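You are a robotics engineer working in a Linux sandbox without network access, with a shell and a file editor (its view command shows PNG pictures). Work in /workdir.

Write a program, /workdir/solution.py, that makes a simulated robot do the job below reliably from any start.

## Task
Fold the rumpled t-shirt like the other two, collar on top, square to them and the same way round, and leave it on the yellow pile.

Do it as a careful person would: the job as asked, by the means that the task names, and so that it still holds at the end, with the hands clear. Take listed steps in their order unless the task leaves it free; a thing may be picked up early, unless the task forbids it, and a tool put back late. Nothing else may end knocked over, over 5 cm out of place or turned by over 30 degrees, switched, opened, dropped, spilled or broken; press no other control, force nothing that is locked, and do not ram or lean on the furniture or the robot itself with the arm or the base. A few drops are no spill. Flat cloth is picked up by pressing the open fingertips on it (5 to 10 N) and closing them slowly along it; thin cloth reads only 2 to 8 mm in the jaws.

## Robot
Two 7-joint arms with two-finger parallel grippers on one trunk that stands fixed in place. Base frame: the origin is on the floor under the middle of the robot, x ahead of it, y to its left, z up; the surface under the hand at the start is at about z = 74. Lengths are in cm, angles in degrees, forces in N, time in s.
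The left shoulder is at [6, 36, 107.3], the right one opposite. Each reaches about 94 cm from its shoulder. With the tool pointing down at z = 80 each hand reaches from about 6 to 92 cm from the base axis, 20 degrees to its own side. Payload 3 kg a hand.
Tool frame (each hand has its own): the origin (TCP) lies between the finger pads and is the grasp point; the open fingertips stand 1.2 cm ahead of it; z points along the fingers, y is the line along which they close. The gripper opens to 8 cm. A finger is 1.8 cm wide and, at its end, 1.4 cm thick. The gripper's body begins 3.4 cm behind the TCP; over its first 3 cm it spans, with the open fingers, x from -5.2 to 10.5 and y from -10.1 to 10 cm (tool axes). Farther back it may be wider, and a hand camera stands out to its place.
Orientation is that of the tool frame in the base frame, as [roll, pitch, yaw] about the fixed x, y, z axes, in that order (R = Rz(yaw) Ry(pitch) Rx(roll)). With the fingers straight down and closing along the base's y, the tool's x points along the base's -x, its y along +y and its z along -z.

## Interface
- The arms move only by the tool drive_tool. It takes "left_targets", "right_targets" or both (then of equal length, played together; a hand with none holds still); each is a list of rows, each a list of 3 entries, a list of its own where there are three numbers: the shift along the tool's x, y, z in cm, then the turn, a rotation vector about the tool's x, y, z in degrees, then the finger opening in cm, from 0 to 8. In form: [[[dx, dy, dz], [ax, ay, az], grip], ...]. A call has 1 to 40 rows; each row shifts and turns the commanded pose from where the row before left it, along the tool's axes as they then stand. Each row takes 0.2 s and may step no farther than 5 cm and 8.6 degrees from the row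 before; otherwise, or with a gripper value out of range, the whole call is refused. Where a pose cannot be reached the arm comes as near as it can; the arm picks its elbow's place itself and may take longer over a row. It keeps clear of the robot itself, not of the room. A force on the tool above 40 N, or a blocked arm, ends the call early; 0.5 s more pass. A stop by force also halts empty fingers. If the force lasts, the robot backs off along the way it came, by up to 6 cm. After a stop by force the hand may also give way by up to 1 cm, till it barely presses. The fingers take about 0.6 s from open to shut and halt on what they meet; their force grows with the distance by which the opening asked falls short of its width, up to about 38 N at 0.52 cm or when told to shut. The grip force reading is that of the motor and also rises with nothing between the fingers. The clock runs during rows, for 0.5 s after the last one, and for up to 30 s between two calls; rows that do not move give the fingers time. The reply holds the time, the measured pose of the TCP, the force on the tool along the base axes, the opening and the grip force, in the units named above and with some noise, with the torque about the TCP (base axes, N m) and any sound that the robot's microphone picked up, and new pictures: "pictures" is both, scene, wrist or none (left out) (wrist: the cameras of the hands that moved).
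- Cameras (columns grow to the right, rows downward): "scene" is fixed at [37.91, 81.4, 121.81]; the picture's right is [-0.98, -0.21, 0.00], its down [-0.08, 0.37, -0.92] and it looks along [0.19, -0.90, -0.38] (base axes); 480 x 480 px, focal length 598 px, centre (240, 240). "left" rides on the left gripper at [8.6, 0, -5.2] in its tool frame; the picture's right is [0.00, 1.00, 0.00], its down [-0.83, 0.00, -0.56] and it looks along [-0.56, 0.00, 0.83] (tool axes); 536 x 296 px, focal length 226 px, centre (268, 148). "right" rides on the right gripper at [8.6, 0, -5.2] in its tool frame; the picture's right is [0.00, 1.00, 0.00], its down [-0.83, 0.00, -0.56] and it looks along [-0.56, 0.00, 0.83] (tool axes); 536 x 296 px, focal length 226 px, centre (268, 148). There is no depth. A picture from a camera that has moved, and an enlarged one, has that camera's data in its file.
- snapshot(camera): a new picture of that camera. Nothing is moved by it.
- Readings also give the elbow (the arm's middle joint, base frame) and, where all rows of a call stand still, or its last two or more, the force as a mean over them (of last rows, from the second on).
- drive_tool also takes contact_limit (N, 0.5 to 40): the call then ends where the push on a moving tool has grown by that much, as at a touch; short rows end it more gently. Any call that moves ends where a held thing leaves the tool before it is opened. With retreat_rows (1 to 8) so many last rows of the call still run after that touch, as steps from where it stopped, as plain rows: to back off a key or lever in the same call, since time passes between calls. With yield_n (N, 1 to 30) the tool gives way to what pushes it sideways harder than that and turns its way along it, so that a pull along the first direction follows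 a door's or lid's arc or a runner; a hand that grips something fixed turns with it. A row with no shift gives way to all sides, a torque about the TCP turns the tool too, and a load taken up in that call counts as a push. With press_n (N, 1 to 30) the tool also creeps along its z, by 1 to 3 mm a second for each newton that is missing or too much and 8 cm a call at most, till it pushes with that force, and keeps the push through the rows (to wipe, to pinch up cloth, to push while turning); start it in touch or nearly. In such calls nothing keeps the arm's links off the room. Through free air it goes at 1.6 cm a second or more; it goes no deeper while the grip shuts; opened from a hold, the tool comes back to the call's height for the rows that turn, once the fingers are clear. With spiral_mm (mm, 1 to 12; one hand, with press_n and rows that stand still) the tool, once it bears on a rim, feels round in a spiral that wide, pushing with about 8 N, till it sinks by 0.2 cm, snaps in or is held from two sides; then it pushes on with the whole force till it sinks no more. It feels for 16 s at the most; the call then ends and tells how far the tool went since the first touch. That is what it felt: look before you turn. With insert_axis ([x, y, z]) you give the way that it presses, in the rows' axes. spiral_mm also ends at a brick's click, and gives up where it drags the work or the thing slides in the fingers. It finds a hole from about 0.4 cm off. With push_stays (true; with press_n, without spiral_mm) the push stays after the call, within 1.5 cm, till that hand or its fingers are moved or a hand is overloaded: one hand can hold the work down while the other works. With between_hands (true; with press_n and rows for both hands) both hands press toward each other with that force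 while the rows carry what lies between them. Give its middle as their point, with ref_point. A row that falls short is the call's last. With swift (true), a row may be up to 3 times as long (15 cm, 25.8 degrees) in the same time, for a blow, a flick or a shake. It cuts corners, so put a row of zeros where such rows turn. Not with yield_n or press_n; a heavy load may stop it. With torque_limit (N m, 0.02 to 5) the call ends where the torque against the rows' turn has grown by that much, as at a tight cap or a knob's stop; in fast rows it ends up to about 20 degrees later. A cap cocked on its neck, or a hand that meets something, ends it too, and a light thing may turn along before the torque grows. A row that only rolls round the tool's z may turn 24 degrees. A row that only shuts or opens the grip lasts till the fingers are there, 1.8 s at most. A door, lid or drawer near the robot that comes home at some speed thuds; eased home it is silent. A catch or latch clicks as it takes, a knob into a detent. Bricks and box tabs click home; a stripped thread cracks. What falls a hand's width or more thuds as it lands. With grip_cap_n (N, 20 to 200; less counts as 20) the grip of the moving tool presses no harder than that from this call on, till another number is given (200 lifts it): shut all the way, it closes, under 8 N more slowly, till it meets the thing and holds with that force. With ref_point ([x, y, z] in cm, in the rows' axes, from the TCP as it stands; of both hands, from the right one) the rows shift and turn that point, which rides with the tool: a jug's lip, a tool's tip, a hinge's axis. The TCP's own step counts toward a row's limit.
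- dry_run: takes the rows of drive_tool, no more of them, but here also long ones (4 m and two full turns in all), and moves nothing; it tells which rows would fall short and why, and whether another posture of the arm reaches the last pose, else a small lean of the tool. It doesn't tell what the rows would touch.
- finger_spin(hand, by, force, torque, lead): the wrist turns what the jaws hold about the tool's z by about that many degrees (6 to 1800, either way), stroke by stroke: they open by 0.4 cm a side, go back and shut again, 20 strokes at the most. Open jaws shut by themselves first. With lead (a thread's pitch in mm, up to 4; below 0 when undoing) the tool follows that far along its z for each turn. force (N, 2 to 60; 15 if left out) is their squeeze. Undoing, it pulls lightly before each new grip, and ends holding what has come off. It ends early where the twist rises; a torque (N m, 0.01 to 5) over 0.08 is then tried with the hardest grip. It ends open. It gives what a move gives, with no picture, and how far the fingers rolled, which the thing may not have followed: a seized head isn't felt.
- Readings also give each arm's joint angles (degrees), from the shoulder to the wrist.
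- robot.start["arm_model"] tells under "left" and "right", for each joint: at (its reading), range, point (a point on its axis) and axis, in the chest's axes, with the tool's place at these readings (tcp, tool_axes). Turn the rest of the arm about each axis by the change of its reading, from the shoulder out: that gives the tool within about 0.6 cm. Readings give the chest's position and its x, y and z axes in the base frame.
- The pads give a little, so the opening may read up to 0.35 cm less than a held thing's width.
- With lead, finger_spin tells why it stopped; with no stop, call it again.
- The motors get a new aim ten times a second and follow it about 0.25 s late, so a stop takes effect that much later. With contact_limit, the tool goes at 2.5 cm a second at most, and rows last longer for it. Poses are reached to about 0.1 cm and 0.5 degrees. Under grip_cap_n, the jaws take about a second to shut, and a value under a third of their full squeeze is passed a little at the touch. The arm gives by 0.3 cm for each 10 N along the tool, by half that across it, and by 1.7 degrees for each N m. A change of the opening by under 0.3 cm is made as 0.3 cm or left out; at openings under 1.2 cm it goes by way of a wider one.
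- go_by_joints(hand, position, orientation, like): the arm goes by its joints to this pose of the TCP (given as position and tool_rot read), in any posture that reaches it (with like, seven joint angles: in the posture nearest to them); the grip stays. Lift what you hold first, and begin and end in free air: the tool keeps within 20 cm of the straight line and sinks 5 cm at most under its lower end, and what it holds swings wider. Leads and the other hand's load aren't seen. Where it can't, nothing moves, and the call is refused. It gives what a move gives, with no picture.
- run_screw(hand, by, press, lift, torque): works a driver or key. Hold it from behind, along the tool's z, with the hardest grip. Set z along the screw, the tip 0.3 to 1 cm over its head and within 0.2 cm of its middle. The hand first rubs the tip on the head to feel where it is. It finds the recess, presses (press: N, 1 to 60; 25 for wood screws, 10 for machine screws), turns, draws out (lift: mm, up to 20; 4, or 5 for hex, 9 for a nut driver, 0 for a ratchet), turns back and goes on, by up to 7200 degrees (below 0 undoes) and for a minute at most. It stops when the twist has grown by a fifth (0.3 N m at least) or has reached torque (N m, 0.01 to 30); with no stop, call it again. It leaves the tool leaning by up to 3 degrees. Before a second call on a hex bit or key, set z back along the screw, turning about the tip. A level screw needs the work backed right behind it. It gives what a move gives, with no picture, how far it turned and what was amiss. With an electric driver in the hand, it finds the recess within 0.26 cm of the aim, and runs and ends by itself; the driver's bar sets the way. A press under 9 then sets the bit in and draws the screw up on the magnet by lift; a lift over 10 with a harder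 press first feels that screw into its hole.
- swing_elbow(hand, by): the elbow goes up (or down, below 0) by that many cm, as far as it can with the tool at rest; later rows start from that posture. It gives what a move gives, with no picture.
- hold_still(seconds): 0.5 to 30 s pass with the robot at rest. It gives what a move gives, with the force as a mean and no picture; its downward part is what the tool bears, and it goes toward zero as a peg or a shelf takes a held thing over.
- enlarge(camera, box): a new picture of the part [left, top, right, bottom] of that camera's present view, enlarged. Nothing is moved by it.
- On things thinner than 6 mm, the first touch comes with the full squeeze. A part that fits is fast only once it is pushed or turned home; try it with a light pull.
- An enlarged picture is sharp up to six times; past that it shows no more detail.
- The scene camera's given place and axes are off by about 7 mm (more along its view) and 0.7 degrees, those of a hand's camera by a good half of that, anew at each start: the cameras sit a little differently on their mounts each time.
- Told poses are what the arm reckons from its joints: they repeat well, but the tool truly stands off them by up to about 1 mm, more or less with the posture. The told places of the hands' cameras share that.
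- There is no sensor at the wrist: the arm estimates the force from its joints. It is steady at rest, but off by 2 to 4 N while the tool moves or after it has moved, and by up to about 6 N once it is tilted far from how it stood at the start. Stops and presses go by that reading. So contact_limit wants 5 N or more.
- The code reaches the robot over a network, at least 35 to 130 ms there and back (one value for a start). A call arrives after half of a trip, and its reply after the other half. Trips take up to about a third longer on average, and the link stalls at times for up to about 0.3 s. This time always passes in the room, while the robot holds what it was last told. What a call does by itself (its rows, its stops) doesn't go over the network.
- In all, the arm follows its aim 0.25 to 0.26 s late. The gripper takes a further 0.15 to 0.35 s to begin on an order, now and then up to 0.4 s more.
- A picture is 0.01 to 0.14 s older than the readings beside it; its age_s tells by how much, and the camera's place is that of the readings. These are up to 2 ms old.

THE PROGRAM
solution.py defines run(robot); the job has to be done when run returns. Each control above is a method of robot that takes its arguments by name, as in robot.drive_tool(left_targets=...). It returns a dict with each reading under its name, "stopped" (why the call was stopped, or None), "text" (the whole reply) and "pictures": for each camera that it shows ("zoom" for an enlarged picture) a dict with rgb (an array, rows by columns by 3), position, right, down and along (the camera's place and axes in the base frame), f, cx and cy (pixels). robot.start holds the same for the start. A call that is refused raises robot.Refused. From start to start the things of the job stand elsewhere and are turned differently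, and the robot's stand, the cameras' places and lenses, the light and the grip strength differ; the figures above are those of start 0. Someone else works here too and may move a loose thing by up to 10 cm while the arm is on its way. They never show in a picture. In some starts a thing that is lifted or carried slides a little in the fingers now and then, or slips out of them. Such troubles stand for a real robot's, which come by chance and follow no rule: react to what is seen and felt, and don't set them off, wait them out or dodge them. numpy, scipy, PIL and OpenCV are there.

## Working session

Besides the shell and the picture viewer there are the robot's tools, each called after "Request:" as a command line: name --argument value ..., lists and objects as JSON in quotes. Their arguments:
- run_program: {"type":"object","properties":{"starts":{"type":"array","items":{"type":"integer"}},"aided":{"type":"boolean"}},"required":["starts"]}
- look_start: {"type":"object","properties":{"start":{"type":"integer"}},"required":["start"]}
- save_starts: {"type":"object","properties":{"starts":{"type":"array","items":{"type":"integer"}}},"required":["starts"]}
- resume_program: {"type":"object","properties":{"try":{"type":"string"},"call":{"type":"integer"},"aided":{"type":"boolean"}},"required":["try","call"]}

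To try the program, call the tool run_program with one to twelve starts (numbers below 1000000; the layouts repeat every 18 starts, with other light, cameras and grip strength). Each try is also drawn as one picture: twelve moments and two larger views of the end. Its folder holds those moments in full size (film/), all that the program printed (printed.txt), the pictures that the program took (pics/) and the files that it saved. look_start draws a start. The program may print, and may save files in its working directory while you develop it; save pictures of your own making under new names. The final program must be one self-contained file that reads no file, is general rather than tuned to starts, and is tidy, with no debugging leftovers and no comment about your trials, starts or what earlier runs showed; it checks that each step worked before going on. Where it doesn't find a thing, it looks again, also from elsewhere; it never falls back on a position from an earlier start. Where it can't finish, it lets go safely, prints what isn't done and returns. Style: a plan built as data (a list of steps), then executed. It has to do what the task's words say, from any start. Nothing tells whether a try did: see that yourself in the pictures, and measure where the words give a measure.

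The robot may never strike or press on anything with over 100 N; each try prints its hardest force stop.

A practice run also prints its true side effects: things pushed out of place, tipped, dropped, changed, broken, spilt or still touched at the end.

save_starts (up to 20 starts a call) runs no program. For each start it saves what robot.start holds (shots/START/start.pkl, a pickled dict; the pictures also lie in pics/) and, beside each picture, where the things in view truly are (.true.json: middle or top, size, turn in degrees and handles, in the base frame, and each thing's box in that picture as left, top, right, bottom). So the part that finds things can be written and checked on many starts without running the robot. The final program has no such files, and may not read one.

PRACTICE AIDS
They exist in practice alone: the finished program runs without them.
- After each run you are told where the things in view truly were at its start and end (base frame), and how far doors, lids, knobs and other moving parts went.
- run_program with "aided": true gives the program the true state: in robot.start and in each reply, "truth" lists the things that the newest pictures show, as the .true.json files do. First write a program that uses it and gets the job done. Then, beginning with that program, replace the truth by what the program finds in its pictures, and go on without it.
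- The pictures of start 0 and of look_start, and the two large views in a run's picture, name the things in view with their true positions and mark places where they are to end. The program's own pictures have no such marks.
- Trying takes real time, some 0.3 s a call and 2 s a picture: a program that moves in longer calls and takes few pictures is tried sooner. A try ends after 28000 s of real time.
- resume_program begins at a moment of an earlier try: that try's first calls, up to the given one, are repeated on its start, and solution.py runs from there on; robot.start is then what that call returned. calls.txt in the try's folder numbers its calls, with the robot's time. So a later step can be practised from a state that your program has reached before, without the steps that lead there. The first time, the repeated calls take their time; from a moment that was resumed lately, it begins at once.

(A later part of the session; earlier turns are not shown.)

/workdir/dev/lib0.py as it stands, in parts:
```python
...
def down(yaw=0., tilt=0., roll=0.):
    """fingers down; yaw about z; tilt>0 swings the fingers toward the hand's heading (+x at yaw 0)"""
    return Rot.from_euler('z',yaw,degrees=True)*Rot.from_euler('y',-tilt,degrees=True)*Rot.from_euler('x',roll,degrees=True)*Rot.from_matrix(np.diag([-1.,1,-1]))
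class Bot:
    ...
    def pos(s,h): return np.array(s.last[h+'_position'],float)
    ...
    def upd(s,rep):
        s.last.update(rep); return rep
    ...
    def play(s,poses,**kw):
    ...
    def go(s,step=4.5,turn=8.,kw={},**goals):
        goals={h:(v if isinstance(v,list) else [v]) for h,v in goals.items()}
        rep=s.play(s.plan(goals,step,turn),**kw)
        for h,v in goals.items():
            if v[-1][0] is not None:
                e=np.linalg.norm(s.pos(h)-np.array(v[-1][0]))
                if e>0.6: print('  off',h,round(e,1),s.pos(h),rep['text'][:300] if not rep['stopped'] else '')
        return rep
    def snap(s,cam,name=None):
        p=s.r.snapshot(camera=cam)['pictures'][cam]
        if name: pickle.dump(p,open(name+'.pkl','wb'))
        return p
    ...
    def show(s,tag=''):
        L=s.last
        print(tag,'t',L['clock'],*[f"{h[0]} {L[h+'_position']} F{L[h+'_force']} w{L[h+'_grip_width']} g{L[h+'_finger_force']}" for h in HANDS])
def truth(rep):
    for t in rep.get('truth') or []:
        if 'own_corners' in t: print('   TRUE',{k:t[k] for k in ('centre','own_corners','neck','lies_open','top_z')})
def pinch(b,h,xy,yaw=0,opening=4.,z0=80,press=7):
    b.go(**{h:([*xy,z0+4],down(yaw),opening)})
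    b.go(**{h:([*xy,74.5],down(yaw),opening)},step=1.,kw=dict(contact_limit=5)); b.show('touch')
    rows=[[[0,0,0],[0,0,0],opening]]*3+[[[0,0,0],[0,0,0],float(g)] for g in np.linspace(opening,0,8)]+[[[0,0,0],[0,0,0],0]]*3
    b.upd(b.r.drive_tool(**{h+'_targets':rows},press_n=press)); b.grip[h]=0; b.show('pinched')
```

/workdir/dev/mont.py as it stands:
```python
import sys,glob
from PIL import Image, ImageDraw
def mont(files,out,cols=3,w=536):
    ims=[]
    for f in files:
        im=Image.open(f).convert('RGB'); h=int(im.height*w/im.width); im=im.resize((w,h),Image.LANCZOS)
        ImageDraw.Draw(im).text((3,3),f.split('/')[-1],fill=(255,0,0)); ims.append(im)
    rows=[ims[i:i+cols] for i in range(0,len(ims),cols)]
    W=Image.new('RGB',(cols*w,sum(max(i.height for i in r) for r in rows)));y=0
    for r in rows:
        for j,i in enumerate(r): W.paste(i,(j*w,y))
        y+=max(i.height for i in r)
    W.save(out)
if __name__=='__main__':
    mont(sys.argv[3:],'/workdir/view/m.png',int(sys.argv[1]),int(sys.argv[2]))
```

View /workdir/view/m.png

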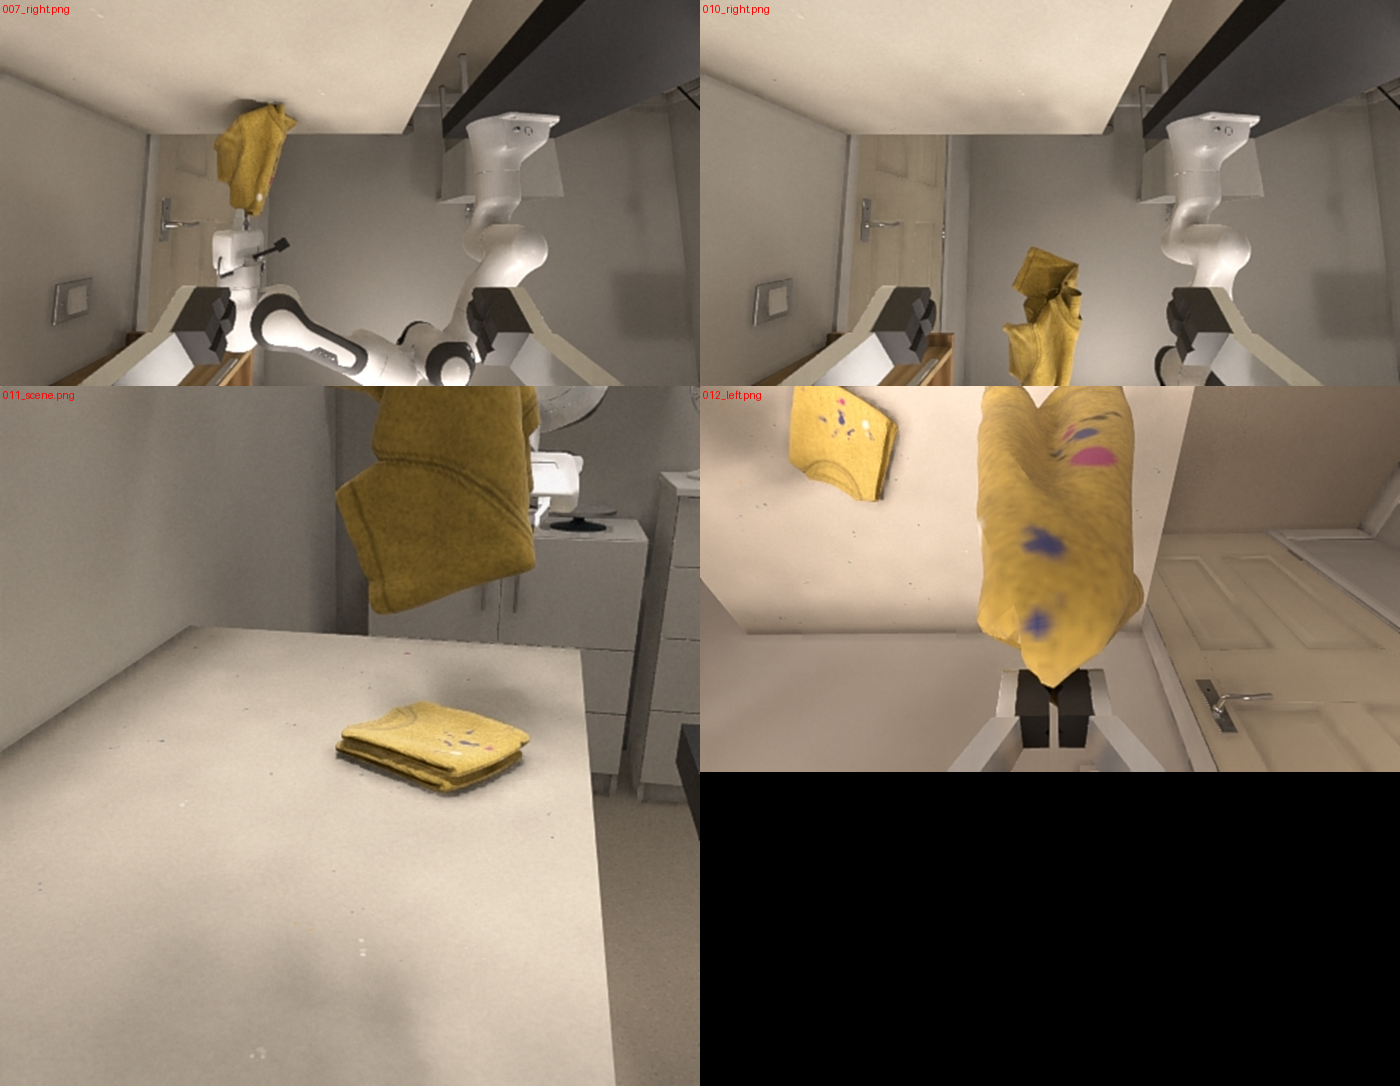

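```bash
cd /workdir && cat >> dev/lib0.py <<'E'
def T(b,cam='left'):
    for c in (cam,'left','right','scene'):
        rep=b.r.snapshot(camera=c)
        for t in rep.get('truth') or []:
            if 'own_corners' in t:
                truth(rep); return np.array(t['own_corners'])
def qpinch(b,h,xy,yaw=0,opening=4.,ztab=74.0,nclose=5,th=0.3):
    R=down(yaw)
    b.go(**{h:[([*xy,ztab+8],R,opening),([*xy,ztab+3],R,opening)]})
    z=ztab+1.2+th-0.25
    P=[(np.array([*xy,zz]),R,opening) for zz in (z+1,z+.3,z,z)]
    P+=[(np.array([*xy,z+0.01*(i%2)]),R,float(g)) for i,g in enumerate(np.linspace(opening,0,nclose+1)[1:])]
    P+=[(np.array([*xy,z+0.01*(i%2)]),R,0.) for i in range(3)]
    b.play({h:P}); b.show('qpinch')
E
cat > dev/e1.py <<'E'
def run(robot):
    b=Bot(robot); t=time.time(); print('begin',t)
    rng=np.random.default_rng(int(robot.start['pictures']['scene']['rgb'].sum()))
    xy=np.array([70.3,33.3])+rng.uniform(-5,5,2); print('first',xy)
    pinch(b,'left',xy,0,4.,80)
    b.go(left=[([66,25,98],down(0)),([48,5,118],down(0)),([48,5,125],down(0))],right=[([50,-40,105],down(90,40)),(None,),(None,)])
    b.show(); C=T(b,'right'); L=125-C[:,2].min(); k=C[:,2].argmin(); print('hang',L,k,time.time()-t)
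    b.go(left=[([48,5,74+L-2],),([48,38,max(80,74+L-28)],)],right=[(None,),([45,-5,100],down(0,0))])
    C=T(b,'right')
    d=b.pos('left')[:2]-C[k,:2]; d/=np.linalg.norm(d)
    qpinch(b,'right',C[k,:2]+2.5*d,90,5.)
    b.go(left=[(None,None,8.),([48,45,110],down(0,0))],right=[([48,0,82],),([48,0,105],)])
    b.go(right=[([48,5,140],down(0))],left=[([48,58,100],down(-90,45))])
    b.show(); C=T(b,'left'); L=140-C[:,2].min(); k2=C[:,2].argmin(); print('hang',L,k2,time.time()-t)
    b.go(right=[([48,22,140],down(45)),([48,25,74+L-2],down(90)),([48,-10,74+L-32],)],left=[([48,62,100],down(-90,45)),(None,),([45,30,100],down(0,0))])
    C=T(b,'left')
    d=b.pos('right')[:2]-C[k2,:2]; d/=np.linalg.norm(d)
    qpinch(b,'left',C[k2,:2]+2.5*d,-90,5.)
    D=L-4
    b.go(left=[([48,15+D/2-3,100],),([45,15+D/2,118],)],right=[([48,15-D/2+3,105],),([45,15-D/2,118],)])
    b.show(); T(b,'scene')
    b.go(left=[([42,15+D/2,103],),([70,15+D/2,80],),([75,15+D/2,77],)],right=[([42,15-D/2,103],),([70,15-D/2,80],),([75,15-D/2,77],)])
    b.go(left=[(None,None,5.),(None,None,5.),([75,15+D/2,85],),([55,20,120],down(0,-25))],right=[(None,None,5.),(None,None,5.),([75,15-D/2,85],),([50,-25,115],down(0))])
    T(b,'left'); print(time.time()-t)
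E
cat dev/lib0.py dev/e1.py > solution.py
```

```text
(no output)
```

Request:
run_program --starts '[0,18,36,54]' --aided true

```text
start 0: the program ran to its end; ended at 59 s after 21 calls; force stops 0; side effects: none; picture: runs/004_start0/film.png
truly, at the start (base frame, cm): yellow pile top [52.2, -29.4, 78.0], turned -122.0 degrees; yellow t-shirt middle [70.3, 33.3, 76.2], its own corners (two of the hem, then the upper outer ends) [[75.0, 36.3, 74.3], [69.9, 32.7, 74.2], [66.2, 39.0, 74.1], [76.2, 22.5, 74.2]], the middle of its top edge [66.2, 29.2, 74.2], 22% lying open; yellow pile middle [51.5, -29.6, 77.1], turned -121.0 degrees; folded yellow t-shirt middle [52.4, -29.3, 75.0], turned -123.0 degrees
truly, at the end (base frame, cm): yellow pile top [52.2, -29.4, 78.0], turned -122.0 degrees; yellow t-shirt middle [66.6, 0.5, 75.8], its own corners (two of the hem, then the upper outer ends) [[57.0, 3.3, 75.8], [73.9, 1.9, 78.6], [47.9, 1.1, 74.5], [71.2, -5.3, 78.3]], the middle of its top edge [69.4, 11.6, 74.6], 34% lying open; yellow pile middle [51.5, -29.6, 77.1], turned -121.0 degrees; folded yellow t-shirt middle [52.4, -29.3, 75.0], turned -123.0 degrees
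': [[52.8, 16.0, 75.5], [47.6, 14.6, 74.2], [46.7, 23.6, 74.1], [55.5, 13.3, 75.4]], 'neck': [43.1, 18.8, 77.4], 'lies_open': 0.25, 'top_z': 79.9}
qpinch t 30.1 l [47.95, 38.06, 79.96] F[0.3, -1.2, 0.6] w0.19 g37.1 r [47.85, 17.23, 75.7] F[1.6, 0.2, 8.6] w0.68 g20.7
  off right 1.5 [ 47.98   4.82 138.55] clock: 36.7
left_position: [47.94, 58.0, 100.08]
left_tool_rot: [179.9, 44.9, 90.6]
left_force: [3.0, -2.6, 1.9]
left_moment: [0.31, 0.26, -0.09]
left_grip_width: 7.97
left_finger_force: 0.0
left_joint angles: [-0.4, 12.3, -42.6, 118.8, 38.6, 89.2, -148.0]
left_elbow: [18.6, 41.7, 136.91]
right_posi
 t 36.7 l [47.94, 58.0, 100.08] F[3.0, -2.6, 1.9] w7.97 g0.0 r [47.98, 4.82, 138.55] F[0.1, -0.8, -0.6] w0.62 g18.9
   TRUE {'centre': [50.9, 5.2, 124.8], 'own_corners': [[43.6, 10.0, 116.3], [45.7, 5.2, 136.3], [50.1, 4.7, 106.6], [44.5, 1.1, 132.6]], 'neck': [45.5, 10.0, 126.8], 'lies_open': 0.13, 'top_z': 140.1}
hang 33.400000000000006 2 276.63275146484375
  off right 64.8 [ 47.81   5.04 138.48] clock: 37.9
left_position: [47.95, 58.63, 100.08]
left_tool_rot: [179.9, 44.9, 90.0]
left_force: [1.7, -2.3, 1.5]
left_moment: [0.22, -0.09, -0.12]
left_grip_width: 7.97
left_finger_force: 0.0
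left_joint angles: [-1.1, 13.3, -42.5, 117.5, 38.6, 90.2, -148.8]
left_elbow: [19.11, 41.81, 136.6]
right_p
  off left 28.8 [ 47.95  58.63 100.08] clock: 37.9
left_position: [47.95, 58.63, 100.08]
left_tool_rot: [179.9, 44.9, 90.0]
left_force: [1.7, -2.3, 1.5]
left_moment: [0.22, -0.09, -0.12]
left_grip_width: 7.97
left_finger_force: 0.0
left_joint angles: [-1.1, 13.3, -42.5, 117.5, 38.6, 90.2, -148.8]
left_elbow: [19.11, 41.81, 136.6]
right_p
   TRUE {'centre': [51.0, 5.4, 124.8], 'own_corners': [[43.7, 10.2, 116.3], [45.6, 5.4, 136.2], [50.5, 4.8, 106.6], [44.4, 1.3, 132.5]], 'neck': [45.6, 10.4, 126.7], 'lies_open': 0.13, 'top_z': 140.0}
qpinch t 46.2 l [47.98, 5.05, 75.28] F[0.5, -0.7, 1.2] w0.0 g28.6 r [47.83, 5.04, 138.46] F[0.2, -0.2, -0.1] w0.62 g18.6
 t 49.9 l [44.96, 29.71, 117.98] F[0.8, -0.4, 0.5] w0.0 g28.8 r [45.01, 0.35, 118.01] F[-0.3, 0.1, -0.7] w0.62 g19.3
   TRUE {'centre': [47.8, 0.7, 104.0], 'own_corners': [[38.6, 4.5, 96.2], [42.8, 0.7, 115.8], [42.8, 1.1, 84.5], [41.7, -3.5, 112.0]], 'neck': [42.4, 6.7, 106.5], 'lies_open': 0.12, 'top_z': 119.5}
   TRUE {'centre': [66.6, 0.5, 75.8], 'own_corners': [[57.0, 3.3, 75.8], [73.9, 1.9, 78.6], [47.9, 1.1, 74.5], [71.2, -5.3, 78.3]], 'neck': [69.4, 11.6, 74.6], 'lies_open': 0.34, 'top_z': 79.3}
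425.50549960136414

start 18: the program ran to its end; ended at 62 s after 21 calls; force stops 0; side effects: none; picture: runs/004_start18/film.png
truly, at the start (base frame, cm): yellow pile top [52.2, -29.4, 78.0], turned -122.0 degrees; yellow t-shirt middle [70.3, 33.3, 76.2], its own corners (two of the hem, then the upper outer ends) [[75.0, 36.3, 74.3], [69.9, 32.7, 74.2], [66.2, 39.0, 74.1], [76.2, 22.5, 74.2]], the middle of its top edge [66.2, 29.2, 74.2], 22% lying open; yellow pile middle [51.5, -29.6, 77.1], turned -121.0 degrees; folded yellow t-shirt middle [52.4, -29.3, 75.0], turned -123.0 degrees
truly, at the end (base frame, cm): yellow pile top [52.2, -29.4, 78.0], turned -122.0 degrees; yellow t-shirt middle [57.2, -6.5, 75.8], its own corners (two of the hem, then the upper outer ends) [[47.1, -16.7, 75.1], [49.7, -1.1, 74.2], [53.8, -2.9, 74.1], [73.5, -8.3, 78.3]], the middle of its top edge [58.9, 4.8, 74.4], 36% lying open; yellow pile middle [51.5, -29.6, 77.1], turned -121.0 degrees; folded yellow t-shirt middle [52.4, -29.3, 75.0], turned -123.0 degrees
, 'own_corners': [[55.3, 26.5, 74.7], [45.7, 33.1, 75.3], [47.0, 33.3, 74.1], [40.2, 5.0, 74.7]], 'neck': [47.9, 21.9, 74.7], 'lies_open': 0.36, 'top_z': 81.5}
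qpinch t 32.8 l [47.95, 37.91, 80.62] F[0.8, -0.6, -0.4] w0.8 g20.0 r [40.89, 7.44, 75.49] F[-1.4, 0.7, 6.9] w0.44 g17.6
  off right 1.4 [ 47.74   4.93 138.61] clock: 38.9
left_position: [47.98, 58.02, 100.0]
left_tool_rot: [179.6, 44.9, 90.0]
left_force: [0.7, -1.8, 1.6]
left_moment: [0.12, 0.04, 0.07]
left_grip_width: 8.01
left_finger_force: 0.0
left_joint angles: [7.0, 14.3, -50.6, 118.5, 40.5, 90.6, -149.8]
left_elbow: [19.6, 40.8, 136.6]
right_positio
 t 38.9 l [47.98, 58.02, 100.0] F[0.7, -1.8, 1.6] w8.01 g0.0 r [47.74, 4.93, 138.61] F[1.2, 0.4, -0.7] w0.42 g17.2
   TRUE {'centre': [50.4, 5.0, 112.8], 'own_corners': [[39.4, 3.1, 107.0], [50.5, 9.0, 91.0], [53.7, 8.2, 93.7], [45.5, 4.9, 138.2]], 'neck': [44.0, 5.6, 116.2], 'lies_open': 0.12, 'top_z': 139.1}
hang 49.0 1 309.1400978565216
  off right 49.9 [ 47.71   5.07 138.59] clock: 39.8
left_position: [48.05, 58.67, 100.02]
left_tool_rot: [179.6, 44.8, 90.1]
left_force: [0.4, -1.3, 2.0]
left_moment: [0.12, -0.03, -0.07]
left_grip_width: 8.01
left_finger_force: 0.1
left_joint angles: [6.0, 15.3, -50.5, 117.3, 40.7, 91.4, -150.3]
left_elbow: [20.01, 40.89, 136.41]
right_p
  off left 28.8 [ 48.05  58.67 100.02] clock: 39.8
left_position: [48.05, 58.67, 100.02]
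left_tool_rot: [179.6, 44.8, 90.1]
left_force: [0.4, -1.3, 2.0]
left_moment: [0.12, -0.03, -0.07]
left_grip_width: 8.01
left_finger_force: 0.1
left_joint angles: [6.0, 15.3, -50.5, 117.3, 40.7, 91.4, -150.3]
left_elbow: [20.01, 40.89, 136.41]
right_p
   TRUE {'centre': [50.4, 5.3, 112.8], 'own_corners': [[39.7, 2.6, 106.9], [50.4, 9.3, 90.9], [53.5, 8.8, 93.7], [45.5, 5.1, 138.2]], 'neck': [43.8, 5.5, 116.2], 'lies_open': 0.12, 'top_z': 139.1}
qpinch t 47.8 l [49.12, 7.23, 75.21] F[-0.2, -1.2, 0.6] w0.0 g17.4 r [47.72, 5.06, 138.58] F[0.0, -1.1, -2.8] w0.42 g18.1
 t 52.4 l [45.02, 37.61, 117.87] F[-0.4, -0.4, 0.4] w0.0 g17.2 r [45.12, -7.52, 118.02] F[0.7, -0.7, -1.8] w0.44 g17.5
   TRUE {'centre': [47.9, -7.4, 92.3], 'own_corners': [[39.7, -15.6, 86.4], [49.3, -1.1, 74.2], [53.1, -2.7, 74.1], [42.9, -7.6, 117.6]], 'neck': [41.7, -7.1, 95.5], 'lies_open': 0.13, 'top_z': 118.5}
   TRUE {'centre': [57.2, -6.5, 75.8], 'own_corners': [[47.1, -16.7, 75.1], [49.7, -1.1, 74.2], [53.8, -2.9, 74.1], [73.5, -8.3, 78.3]], 'neck': [58.9, 4.8, 74.4], 'lies_open': 0.36, 'top_z': 79.8}
486.86082911491394

start 36: the program ran to its end; ended at 69 s after 21 calls; force stops 0; side effects: none; picture: runs/004_start36/film.png
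truly, at the start (base frame, cm): yellow pile top [52.2, -29.5, 78.0], turned -122.0 degrees; yellow t-shirt middle [70.3, 33.3, 76.2], its own corners (two of the hem, then the upper outer ends) [[75.0, 36.3, 74.3], [70.0, 32.7, 74.2], [66.2, 39.0, 74.1], [76.2, 22.5, 74.2]], the middle of its top edge [66.2, 29.2, 74.2], 22% lying open; yellow pile middle [51.5, -29.6, 77.1], turned -121.0 degrees; folded yellow t-shirt middle [52.3, -29.3, 75.0], turned -123.0 degrees
truly, at the end (base frame, cm): yellow pile top [52.2, -29.5, 78.0], turned -122.0 degrees; yellow t-shirt middle [57.0, -7.6, 75.9], its own corners (two of the hem, then the upper outer ends) [[50.2, -8.8, 74.8], [44.6, -5.1, 74.2], [50.1, -2.4, 74.1], [75.0, -10.4, 78.0]], the middle of its top edge [56.1, -0.8, 77.1], 34% lying open; yellow pile middle [51.5, -29.6, 77.1], turned -121.0 degrees; folded yellow t-shirt middle [52.3, -29.3, 75.0], turned -123.0 degrees
4], 'own_corners': [[51.4, 16.2, 76.2], [47.5, 15.8, 74.4], [45.9, 23.2, 74.1], [56.1, 12.2, 74.9]], 'neck': [43.8, 17.2, 77.1], 'lies_open': 0.26, 'top_z': 80.1}
qpinch t 39.6 l [48.15, 38.05, 80.01] F[-1.1, -0.9, 1.4] w0.2 g5.8 r [55.37, 14.63, 75.52] F[0.5, -1.1, 6.4] w0.42 g12.6
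  off right 1.5 [ 48.05   4.82 138.49] clock: 46.0
left_position: [48.05, 58.0, 100.01]
left_tool_rot: [179.5, 44.9, 89.4]
left_force: [-0.8, -2.0, 2.1]
left_moment: [0.12, 0.09, -0.02]
left_grip_width: 8.0
left_finger_force: 0.0
left_joint angles: [-0.9, 12.7, -42.0, 118.3, 38.5, 89.5, -148.7]
left_elbow: [18.8, 41.71, 136.81]
right_pos
 t 46.0 l [48.05, 58.0, 100.01] F[-0.8, -2.0, 2.1] w8.0 g0.0 r [48.05, 4.82, 138.49] F[-0.4, 0.8, -0.1] w0.42 g12.2
   TRUE {'centre': [50.7, 5.3, 112.7], 'own_corners': [[52.3, 6.5, 105.4], [47.8, 3.0, 90.3], [53.1, 8.5, 93.4], [46.1, 4.7, 138.5]], 'neck': [43.6, 6.9, 115.8], 'lies_open': 0.13, 'top_z': 139.1}
hang 49.7 1 336.33966517448425
  off right 49.0 [ 47.99   4.99 138.4 ] clock: 47.1
left_position: [47.99, 58.7, 100.05]
left_tool_rot: [179.6, 44.9, 89.5]
left_force: [0.4, -0.9, 3.5]
left_moment: [0.24, 0.09, -0.13]
left_grip_width: 8.0
left_finger_force: 0.0
left_joint angles: [-1.6, 13.5, -42.1, 117.3, 38.5, 90.3, -149.2]
left_elbow: [19.2, 41.9, 136.6]
right_positi
  off left 28.9 [ 47.99  58.7  100.05] clock: 47.1
left_position: [47.99, 58.7, 100.05]
left_tool_rot: [179.6, 44.9, 89.5]
left_force: [0.4, -0.9, 3.5]
left_moment: [0.24, 0.09, -0.13]
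left_grip_width: 8.0
left_finger_force: 0.0
left_joint angles: [-1.6, 13.5, -42.1, 117.3, 38.5, 90.3, -149.2]
left_elbow: [19.2, 41.9, 136.6]
right_positi
   TRUE {'centre': [50.4, 5.5, 112.7], 'own_corners': [[52.2, 6.8, 105.4], [48.2, 2.6, 90.3], [51.6, 8.7, 93.3], [46.1, 4.9, 138.4]], 'neck': [43.1, 5.7, 115.9], 'lies_open': 0.13, 'top_z': 139.0}
qpinch t 54.3 l [48.03, 5.05, 75.24] F[-0.8, 2.0, 3.4] w0.0 g26.0 r [47.91, 5.0, 138.42] F[0.6, -0.9, 0.8] w0.42 g12.3
 t 58.9 l [45.13, 38.13, 117.89] F[-2.2, -1.2, 0.4] w0.0 g25.4 r [45.05, -7.85, 117.98] F[0.5, 1.7, -0.4] w0.42 g11.7
   TRUE {'centre': [47.2, -7.4, 92.2], 'own_corners': [[51.1, -6.4, 85.1], [44.5, -5.0, 74.2], [48.9, -2.9, 74.1], [43.2, -8.0, 118.0]], 'neck': [40.3, -7.3, 95.4], 'lies_open': 0.13, 'top_z': 118.6}
   TRUE {'centre': [57.0, -7.6, 75.9], 'own_corners': [[50.2, -8.8, 74.8], [44.6, -5.1, 74.2], [50.1, -2.4, 74.1], [75.0, -10.4, 78.0]], 'neck': [56.1, -0.8, 77.1], 'lies_open': 0.34, 'top_z': 81.3}
502.6353886127472

start 54: the program ran to its end; ended at 65 s after 21 calls; force stops 0; side effects: none; picture: runs/004_start54/film.png
truly, at the start (base frame, cm): yellow pile top [52.2, -29.4, 78.0], turned -122.0 degrees; yellow t-shirt middle [70.3, 33.3, 76.2], its own corners (two of the hem, then the upper outer ends) [[75.0, 36.3, 74.3], [69.9, 32.7, 74.2], [66.2, 39.0, 74.1], [76.2, 22.5, 74.2]], the middle of its top edge [66.2, 29.2, 74.2], 22% lying open; yellow pile middle [51.5, -29.6, 77.1], turned -121.0 degrees; folded yellow t-shirt middle [52.4, -29.3, 75.0], turned -123.0 degrees
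truly, at the end (base frame, cm): yellow pile top [52.2, -29.4, 78.0], turned -122.0 degrees; yellow t-shirt middle [57.5, -6.4, 75.9], its own corners (two of the hem, then the upper outer ends) [[47.7, -16.1, 74.4], [47.8, -3.0, 74.1], [51.8, 0.2, 74.1], [76.4, -11.0, 77.9]], the middle of its top edge [58.9, 0.6, 75.7], 30% lying open; yellow pile middle [51.5, -29.6, 77.1], turned -121.0 degrees; folded yellow t-shirt middle [52.4, -29.3, 75.0], turned -123.0 degrees
wn_corners': [[52.9, 12.5, 74.2], [47.6, 23.3, 75.2], [48.6, 24.3, 74.1], [49.2, 5.0, 74.5]], 'neck': [43.3, 17.8, 74.2], 'lies_open': 0.32, 'top_z': 81.1}
qpinch t 37.0 l [48.07, 37.91, 81.67] F[1.0, -0.2, 0.1] w0.59 g3.6 r [49.13, 7.57, 75.52] F[1.9, -1.5, 4.3] w0.43 g18.6
  off right 1.5 [ 48.03   4.67 138.55] clock: 43.6
left_position: [47.95, 57.96, 99.95]
left_tool_rot: [179.6, 45.0, 89.5]
left_force: [1.3, 0.3, -0.6]
left_moment: [0.09, -0.1, -0.39]
left_grip_width: 8.0
left_finger_force: 0.0
left_joint angles: [4.7, 13.9, -48.0, 118.3, 39.8, 90.5, -149.7]
left_elbow: [19.4, 41.11, 136.59]
right_posit
 t 43.6 l [47.95, 57.96, 99.95] F[1.3, 0.3, -0.6] w8.0 g0.0 r [48.03, 4.67, 138.55] F[2.2, -0.2, 2.6] w0.43 g18.9
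   TRUE {'centre': [50.7, 5.1, 112.9], 'own_corners': [[48.7, -5.5, 106.9], [49.3, 5.7, 90.6], [51.9, 10.7, 93.7], [45.9, 4.6, 138.3]], 'neck': [43.3, 3.8, 116.4], 'lies_open': 0.13, 'top_z': 138.9}
hang 49.400000000000006 1 356.47484827041626
  off right 49.3 [ 47.94   4.94 138.43] clock: 44.6
left_position: [47.99, 58.65, 99.96]
left_tool_rot: [179.8, 45.0, 89.8]
left_force: [0.9, -0.5, -0.9]
left_moment: [0.14, -0.12, -0.37]
left_grip_width: 8.0
left_finger_force: 0.1
left_joint angles: [5.7, 15.5, -50.1, 117.2, 40.5, 91.7, -150.5]
left_elbow: [20.09, 40.88, 136.3]
right_pos
  off left 28.8 [47.99 58.65 99.96] clock: 44.6
left_position: [47.99, 58.65, 99.96]
left_tool_rot: [179.8, 45.0, 89.8]
left_force: [0.9, -0.5, -0.9]
left_moment: [0.14, -0.12, -0.37]
left_grip_width: 8.0
left_finger_force: 0.1
left_joint angles: [5.7, 15.5, -50.1, 117.2, 40.5, 91.7, -150.5]
left_elbow: [20.09, 40.88, 136.3]
right_pos
   TRUE {'centre': [50.4, 5.4, 112.8], 'own_corners': [[52.1, -4.3, 106.7], [48.4, 6.0, 90.6], [50.1, 10.7, 93.6], [45.8, 4.8, 138.3]], 'neck': [43.3, 2.5, 116.5], 'lies_open': 0.12, 'top_z': 138.8}
qpinch t 51.7 l [47.5, 3.72, 75.23] F[-1.4, 1.6, 1.4] w0.0 g20.6 r [47.95, 4.94, 138.42] F[0.3, 0.8, 0.1] w0.43 g19.5
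 t 55.5 l [44.56, 37.74, 118.0] F[-0.6, 0.0, -0.7] w0.0 g20.2 r [44.96, -7.71, 118.02] F[1.0, 0.3, 0.5] w0.43 g19.4
   TRUE {'centre': [47.4, -7.4, 92.4], 'own_corners': [[47.7, -17.4, 86.3], [45.8, -3.5, 74.2], [48.6, 0.1, 74.3], [42.8, -7.8, 117.9]], 'neck': [40.2, -9.6, 96.0], 'lies_open': 0.14, 'top_z': 118.4}
   TRUE {'centre': [57.5, -6.4, 75.9], 'own_corners': [[47.7, -16.1, 74.4], [47.8, -3.0, 74.1], [51.8, 0.2, 74.1], [76.4, -11.0, 77.9]], 'neck': [58.9, 0.6, 75.7], 'lies_open': 0.3, 'top_z': 79.8}
521.7237045764923
```

```bash
cd /workdir; cat runs/004_start18/calls.txt | tr '\n' ';'; grep -E "^(touch|pinched|qpinch|first|begin|hang|stopped)" runs/004_start*/printed.txt | cut -c1-200; python3 dev/mont.py 3 500 $(ls runs/004_start18/pics/*.png runs/004_start36/pics/*.png| grep -v 000_)
```

```text
1 2.0 s drive_tool;2 5.9 s drive_tool;3 10.7 s drive_tool;4 15.9 s drive_tool;5 16.0 s snapshot;6 20.2 s drive_tool;7 20.3 s snapshot;8 23.7 s drive_tool;9 32.8 s drive_tool;10 35.4 s drive_tool;11 38.9 s drive_tool;12 39.0 s snapshot;13 39.8 s drive_tool;14 39.9 s snapshot;15 43.5 s drive_tool;16 47.8 s drive_tool;17 52.4 s drive_tool;18 52.5 s snapshot;19 56.9 s drive_tool;20 62.3 s drive_tool;21 62.4 s snapshot;runs/004_start0/printed.txt:begin 1798355290.5882933
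runs/004_start0/printed.txt:first [66.34215892 28.33185534]
runs/004_start0/printed.txt:stopped: stopped in row 9 (left hand): the force on the tool changed by as much as was asked; the commanded pose now lies on the row's line, as far along as the tool got
runs/004_start0/printed.txt:touch t 5.8 l [66.48, 28.31, 76.8] F[0.9, -1.5, 3.6] w4.0 g0.8 r [61.35, -20.99, 110.7] F[-0.1, -0.5, -0.9] w8.0 g0.1
runs/004_start0/printed.txt:pinched t 11.6 l [66.55, 28.34, 76.46] F[-0.7, 0.4, 7.3] w0.19 g38.1 r [61.35, -20.98, 110.71] F[-0.4, -0.6, -1.0] w8.0 g0.1
runs/004_start0/printed.txt:hang 26.5 1 126.9923803806305
runs/004_start0/printed.txt:qpinch t 30.1 l [47.95, 38.06, 79.96] F[0.3, -1.2, 0.6] w0.19 g37.1 r [47.85, 17.23, 75.7] F[1.6, 0.2, 8.6] w0.68 g20.7
runs/004_start0/printed.txt:hang 33.400000000000006 2 276.63275146484375
runs/004_start0/printed.txt:qpinch t 46.2 l [47.98, 5.05, 75.28] F[0.5, -0.7, 1.2] w0.0 g28.6 r [47.83, 5.04, 138.46] F[0.2, -0.2, -0.1] w0.62 g18.6
runs/004_start18/printed.txt:begin 1798355290.1584532
runs/004_start18/printed.txt:first [70.91027898 37.12482497]
runs/004_start18/printed.txt:stopped: stopped in row 9 (left hand): the force on the tool changed by as much as was asked; the commanded pose now lies on the row's line, as far along as the tool got
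runs/004_start18/printed.txt:touch t 5.9 l [70.97, 37.14, 76.79] F[0.2, -0.3, 3.4] w4.0 g0.2 r [59.63, -30.3, 110.2] F[0.8, -1.5, -0.4] w8.01 g0.1
runs/004_start18/printed.txt:pinched t 10.7 l [71.01, 37.12, 76.6] F[0.7, -0.4, 7.2] w0.83 g21.0 r [59.63, -30.31, 110.2] F[1.4, -1.3, -0.4] w8.01 g0.0
runs/004_start18/printed.txt:hang 34.599999999999994 3 137.7470576763153
runs/004_start18/printed.txt:qpinch t 32.8 l [47.95, 37.91, 80.62] F[0.8, -0.6, -0.4] w0.8 g20.0 r [40.89, 7.44, 75.49] F[-1.4, 0.7, 6.9] w0.44 g17.6
runs/004_start18/printed.txt:hang 49.0 1 309.1400978565216
runs/004_start18/printed.txt:qpinch t 47.8 l [49.12, 7.23, 75.21] F[-0.2, -1.2, 0.6] w0.0 g17.4 r [47.72, 5.06, 138.58] F[0.0, -1.1, -2.8] w0.42 g18.1
runs/004_start36/printed.txt:begin 1798355290.1622915
runs/004_start36/printed.txt:first [67.32800175 28.60692979]
runs/004_start36/printed.txt:stopped: stopped in row 8 (left hand): the force on the tool changed by as much as was asked; the commanded pose now lies on the row's line, as far along as the tool got
runs/004_start36/printed.txt:touch t 5.8 l [67.36, 28.63, 77.17] F[-0.8, -1.2, 1.7] w4.0 g0.0 r [52.31, -17.71, 106.33] F[-0.9, 0.6, 0.7] w8.0 g0.0
runs/004_start36/printed.txt:pinched t 16.9 l [67.31, 28.63, 76.56] F[-2.5, 0.5, 7.0] w0.2 g5.6 r [52.29, -17.72, 106.35] F[-0.8, 0.3, 0.6] w8.0 g0.0
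runs/004_start36/printed.txt:hang 27.200000000000003 3 167.76826810836792
runs/004_start36/printed.txt:qpinch t 39.6 l [48.15, 38.05, 80.01] F[-1.1, -0.9, 1.4] w0.2 g5.8 r [55.37, 14.63, 75.52] F[0.5, -1.1, 6.4] w0.42 g12.6
runs/004_start36/printed.txt:hang 49.7 1 336.33966517448425
runs/004_start36/printed.txt:qpinch t 54.3 l [48.03, 5.05, 75.24] F[-0.8, 2.0, 3.4] w0.0 g26.0 r [47.91, 5.0, 138.42] F[0.6, -0.9, 0.8] w0.42 g12.3
runs/004_start54/printed.txt:begin 1798355290.8166652
runs/004_start54/printed.txt:first [72.86844105 34.13491901]
runs/004_start54/printed.txt:stopped: stopped in row 9 (left hand): the force on the tool changed by as much as was asked; the commanded pose now lies on the row's line, as far along as the tool got
runs/004_start54/printed.txt:touch t 5.9 l [72.96, 34.09, 77.04] F[0.0, 1.4, 2.4] w4.02 g0.1 r [51.36, -23.88, 104.14] F[0.2, -1.2, 0.2] w8.0 g0.1
runs/004_start54/printed.txt:pinched t 14.2 l [72.98, 33.99, 76.65] F[0.7, -0.1, 7.0] w0.66 g5.7 r [51.35, -23.89, 104.14] F[0.2, -1.1, 0.2] w8.0 g0.1
runs/004_start54/printed.txt:hang 35.599999999999994 3 171.47342920303345
runs/004_start54/printed.txt:qpinch t 37.0 l [48.07, 37.91, 81.67] F[1.0, -0.2, 0.1] w0.59 g3.6 r [49.13, 7.57, 75.52] F[1.9, -1.5, 4.3] w0.43 g18.6
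runs/004_start54/printed.txt:hang 49.400000000000006 1 356.47484827041626
runs/004_start54/printed.txt:qpinch t 51.7 l [47.5, 3.72, 75.23] F[-1.4, 1.6, 1.4] w0.0 g20.6 r [47.95, 4.94, 138.42] F[0.3, 0.8, 0.1] w0.43 g19.5
```

View /workdir/view/m.png

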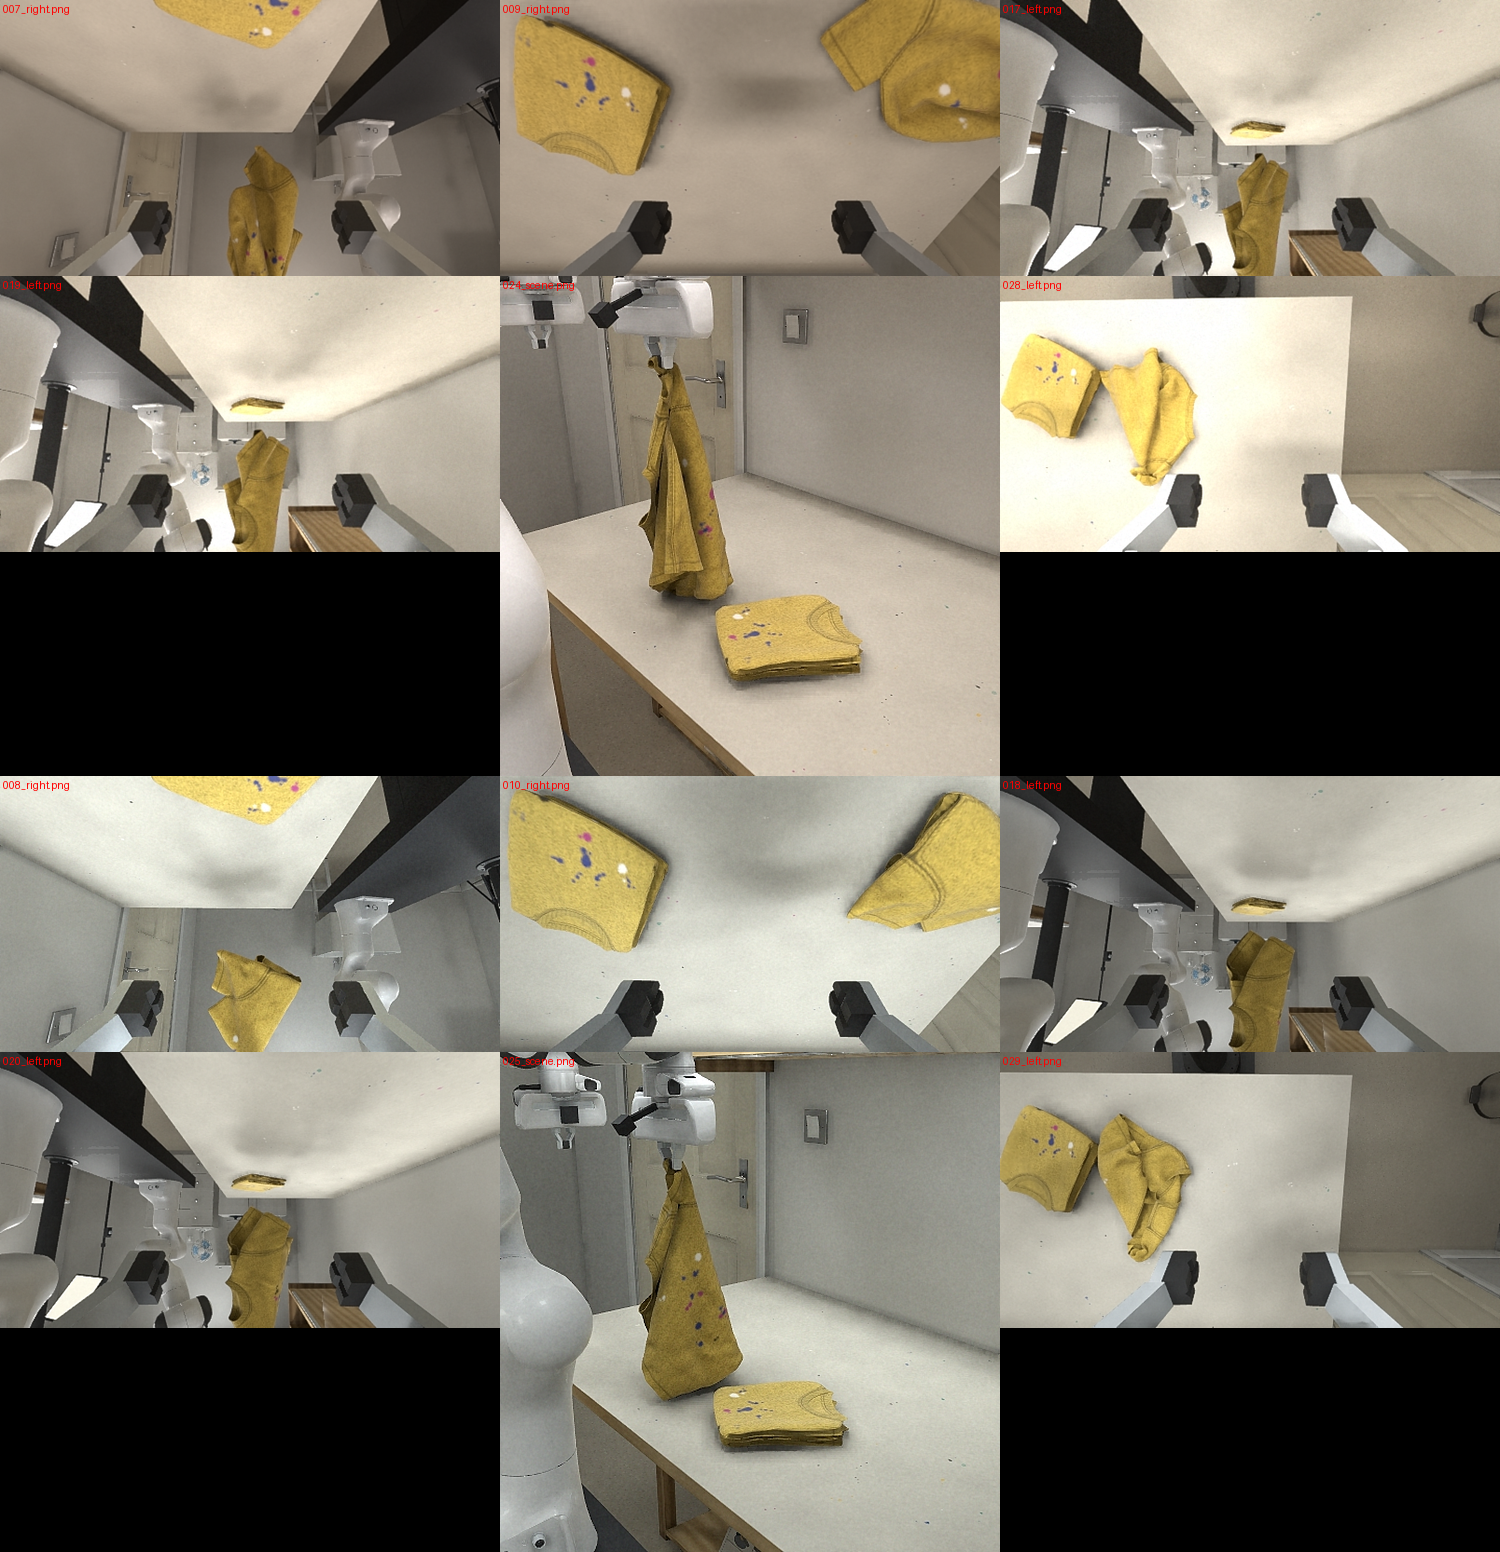

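```bash
cd /workdir && cat > dev/e1.py <<'E'
def run(robot):
    b=Bot(robot); f=open('log.txt','w')
    def rep(tag,r=None):
        global tl
        L=b.last; extra=[l for l in L['text'].split('\n') if not l.startswith(('left_','right_','clock','chest','left joints','right joints'))]
        print(tag,'dt %.1f'%(L['clock']-tl),'L',L['left_position'],L['left_grip_width'],L['left_finger_force'],L['left_force'],'R',L['right_position'],L['right_joint angles'],L['left_joint angles'],extra,file=f); tl=L['clock']
    global tl; tl=0
    Z=[0,0,0]
    def d(rows,**k): b.upd(robot.drive_tool(left_targets=rows,**k))
    d([[Z,Z,4]]); rep('open4')
    d([[Z,Z,0]]); rep('shut')
    d([[Z,Z,4]]); rep('open4')
    d([[[0,0,.2],Z,0]]); rep('shut+move')
    d([[[0,0,-.2],Z,4]]); rep('open+move')
    d([[[0,0,.01],Z,g] for g in (3,2,1.3,0)]); rep('4 rows tiny')
    d([[[0,0,-.2],Z,4]]); rep('open+move')
    d([[[0,0,.1],Z,g] for g in (3,2,1.3,0)]); rep('4 rows .1')
    d([[Z,Z,0]]); rep('still')
    d([[Z,Z,4]]); rep('open4')
    d([[Z,Z,0]],grip_cap_n=200); rep('shut cap200')
    d([[Z,Z,4]]); rep('open4')
    d([[Z,Z,0]],grip_cap_n=60); rep('shut cap60')
    d([[Z,Z,4]],grip_cap_n=200); rep('open4')
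    b.grip['left']=4
    b.go(left=([50,0,85],down(0)),right=([50,-50,110],down(0)),step=12,turn=20,kw=dict(swift=True)); rep('swift')
    b.go(left=([50,0,77],down(0))); rep('down')
    b.go(left=([50,0,74.5],down(0)),step=.5,kw=dict(contact_limit=5)); rep('touch')
    d([[Z,Z,4]]*2); rep('still')
    d([[Z,Z,4]]*2+[[Z,Z,0]],press_n=7); rep('press shut')
    b.go(left=([50,0,85],down(0),4.)); rep('up')
    b.go(left=([50,20,90],down(90)),step=12,turn=24,kw=dict(swift=True)); rep('swift turn')
    b.go(left=([48,-5,140],down(0))); rep('short')
    b.go(left=([48,20,100],down(0))); rep('back')
    b.go(left=([62,0,85],down(-90)),right=([45,-25,95],down(90))); rep('two')
    b.go(right=([45,0,85],down(90))); rep('two x17 yaw90')
    b.snap('scene')
    b.go(right=([45,-25,95],down(0)),left=([62,10,90],down(-180))); rep('two')
    b.go(right=([45,0,85],down(0)),left=([62,0,85],down(-180))); rep('two x17 back to back')
    b.snap('scene')
    b.go(right=([50,-25,95],down(90)),left=([50,25,95],down(-90))); rep('two')
    b.go(right=([50,-6,85],down(90)),left=([50,6,85],down(-90))); rep('two y12 back to back')
    b.snap('scene')
    b.go(right=([50,-25,95],down(0)),left=([50,25,95],down(0))); rep('two')
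    b.go(right=([50,-8,85],down(0)),left=([50,8,85],down(0))); rep('two y16 side')
    r=robot.dry_run(left_targets=[[[-60,0,0],Z,4]]); print(r,file=f)
E
cat dev/lib0.py dev/e1.py | sed 's/if e>0.6: print.*/pass/' > solution.py
```

```text
(no output)
```

Request:
run_program --starts '[7]'

```text
start 7: the program ran to its end; ended at 54 s after 35 calls; force stops 3, the hardest at 50 N; side effects: none; picture: runs/005_start7/film.png
truly, at the start (base frame, cm): yellow pile top [61.6, -19.3, 78.0], turned -67.0 degrees; yellow t-shirt middle [74.5, 48.4, 76.2], its own corners (two of the hem, then the upper outer ends) [[79.4, 51.0, 74.3], [74.1, 47.8, 74.2], [70.9, 54.5, 74.1], [79.4, 37.1, 74.1]], the middle of its top edge [70.1, 44.7, 74.2], 22% lying open; yellow pile middle [61.3, -20.0, 77.1], turned -66.0 degrees; folded yellow t-shirt middle [62.1, -19.3, 75.0], turned -69.0 degrees
truly, at the end (base frame, cm): yellow t-shirt middle [74.5, 48.4, 76.2], its own corners (two of the hem, then the upper outer ends) [[79.4, 51.0, 74.3], [74.1, 47.8, 74.2], [70.9, 54.5, 74.1], [79.4, 37.1, 74.1]], the middle of its top edge [70.1, 44.7, 74.2], 22% lying open; yellow pile middle [61.3, -20.0, 77.1], turned -66.0 degrees; folded yellow t-shirt middle [62.1, -19.3, 75.0], turned -69.0 degrees
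stopped: stopped in row 6 (left hand): the force on the tool changed by as much as was asked; the commanded pose now lies on the row's line, as far along as the tool got
stopped: stopped in row 1 (left hand): the force on the tool passed its limit at 40 N (the readings are from after the stop); the commanded pose is now the measured one
stopped: stopped in row 6 (left hand): the arm was blocked (arm near the other arm); the commanded pose is now the measured one
stopped: stopped in row 5 (right hand): the force on the tool passed its limit at 50 N (the readings are from after the stop) (hand on the other arm); the commanded pose is now the measured one
```

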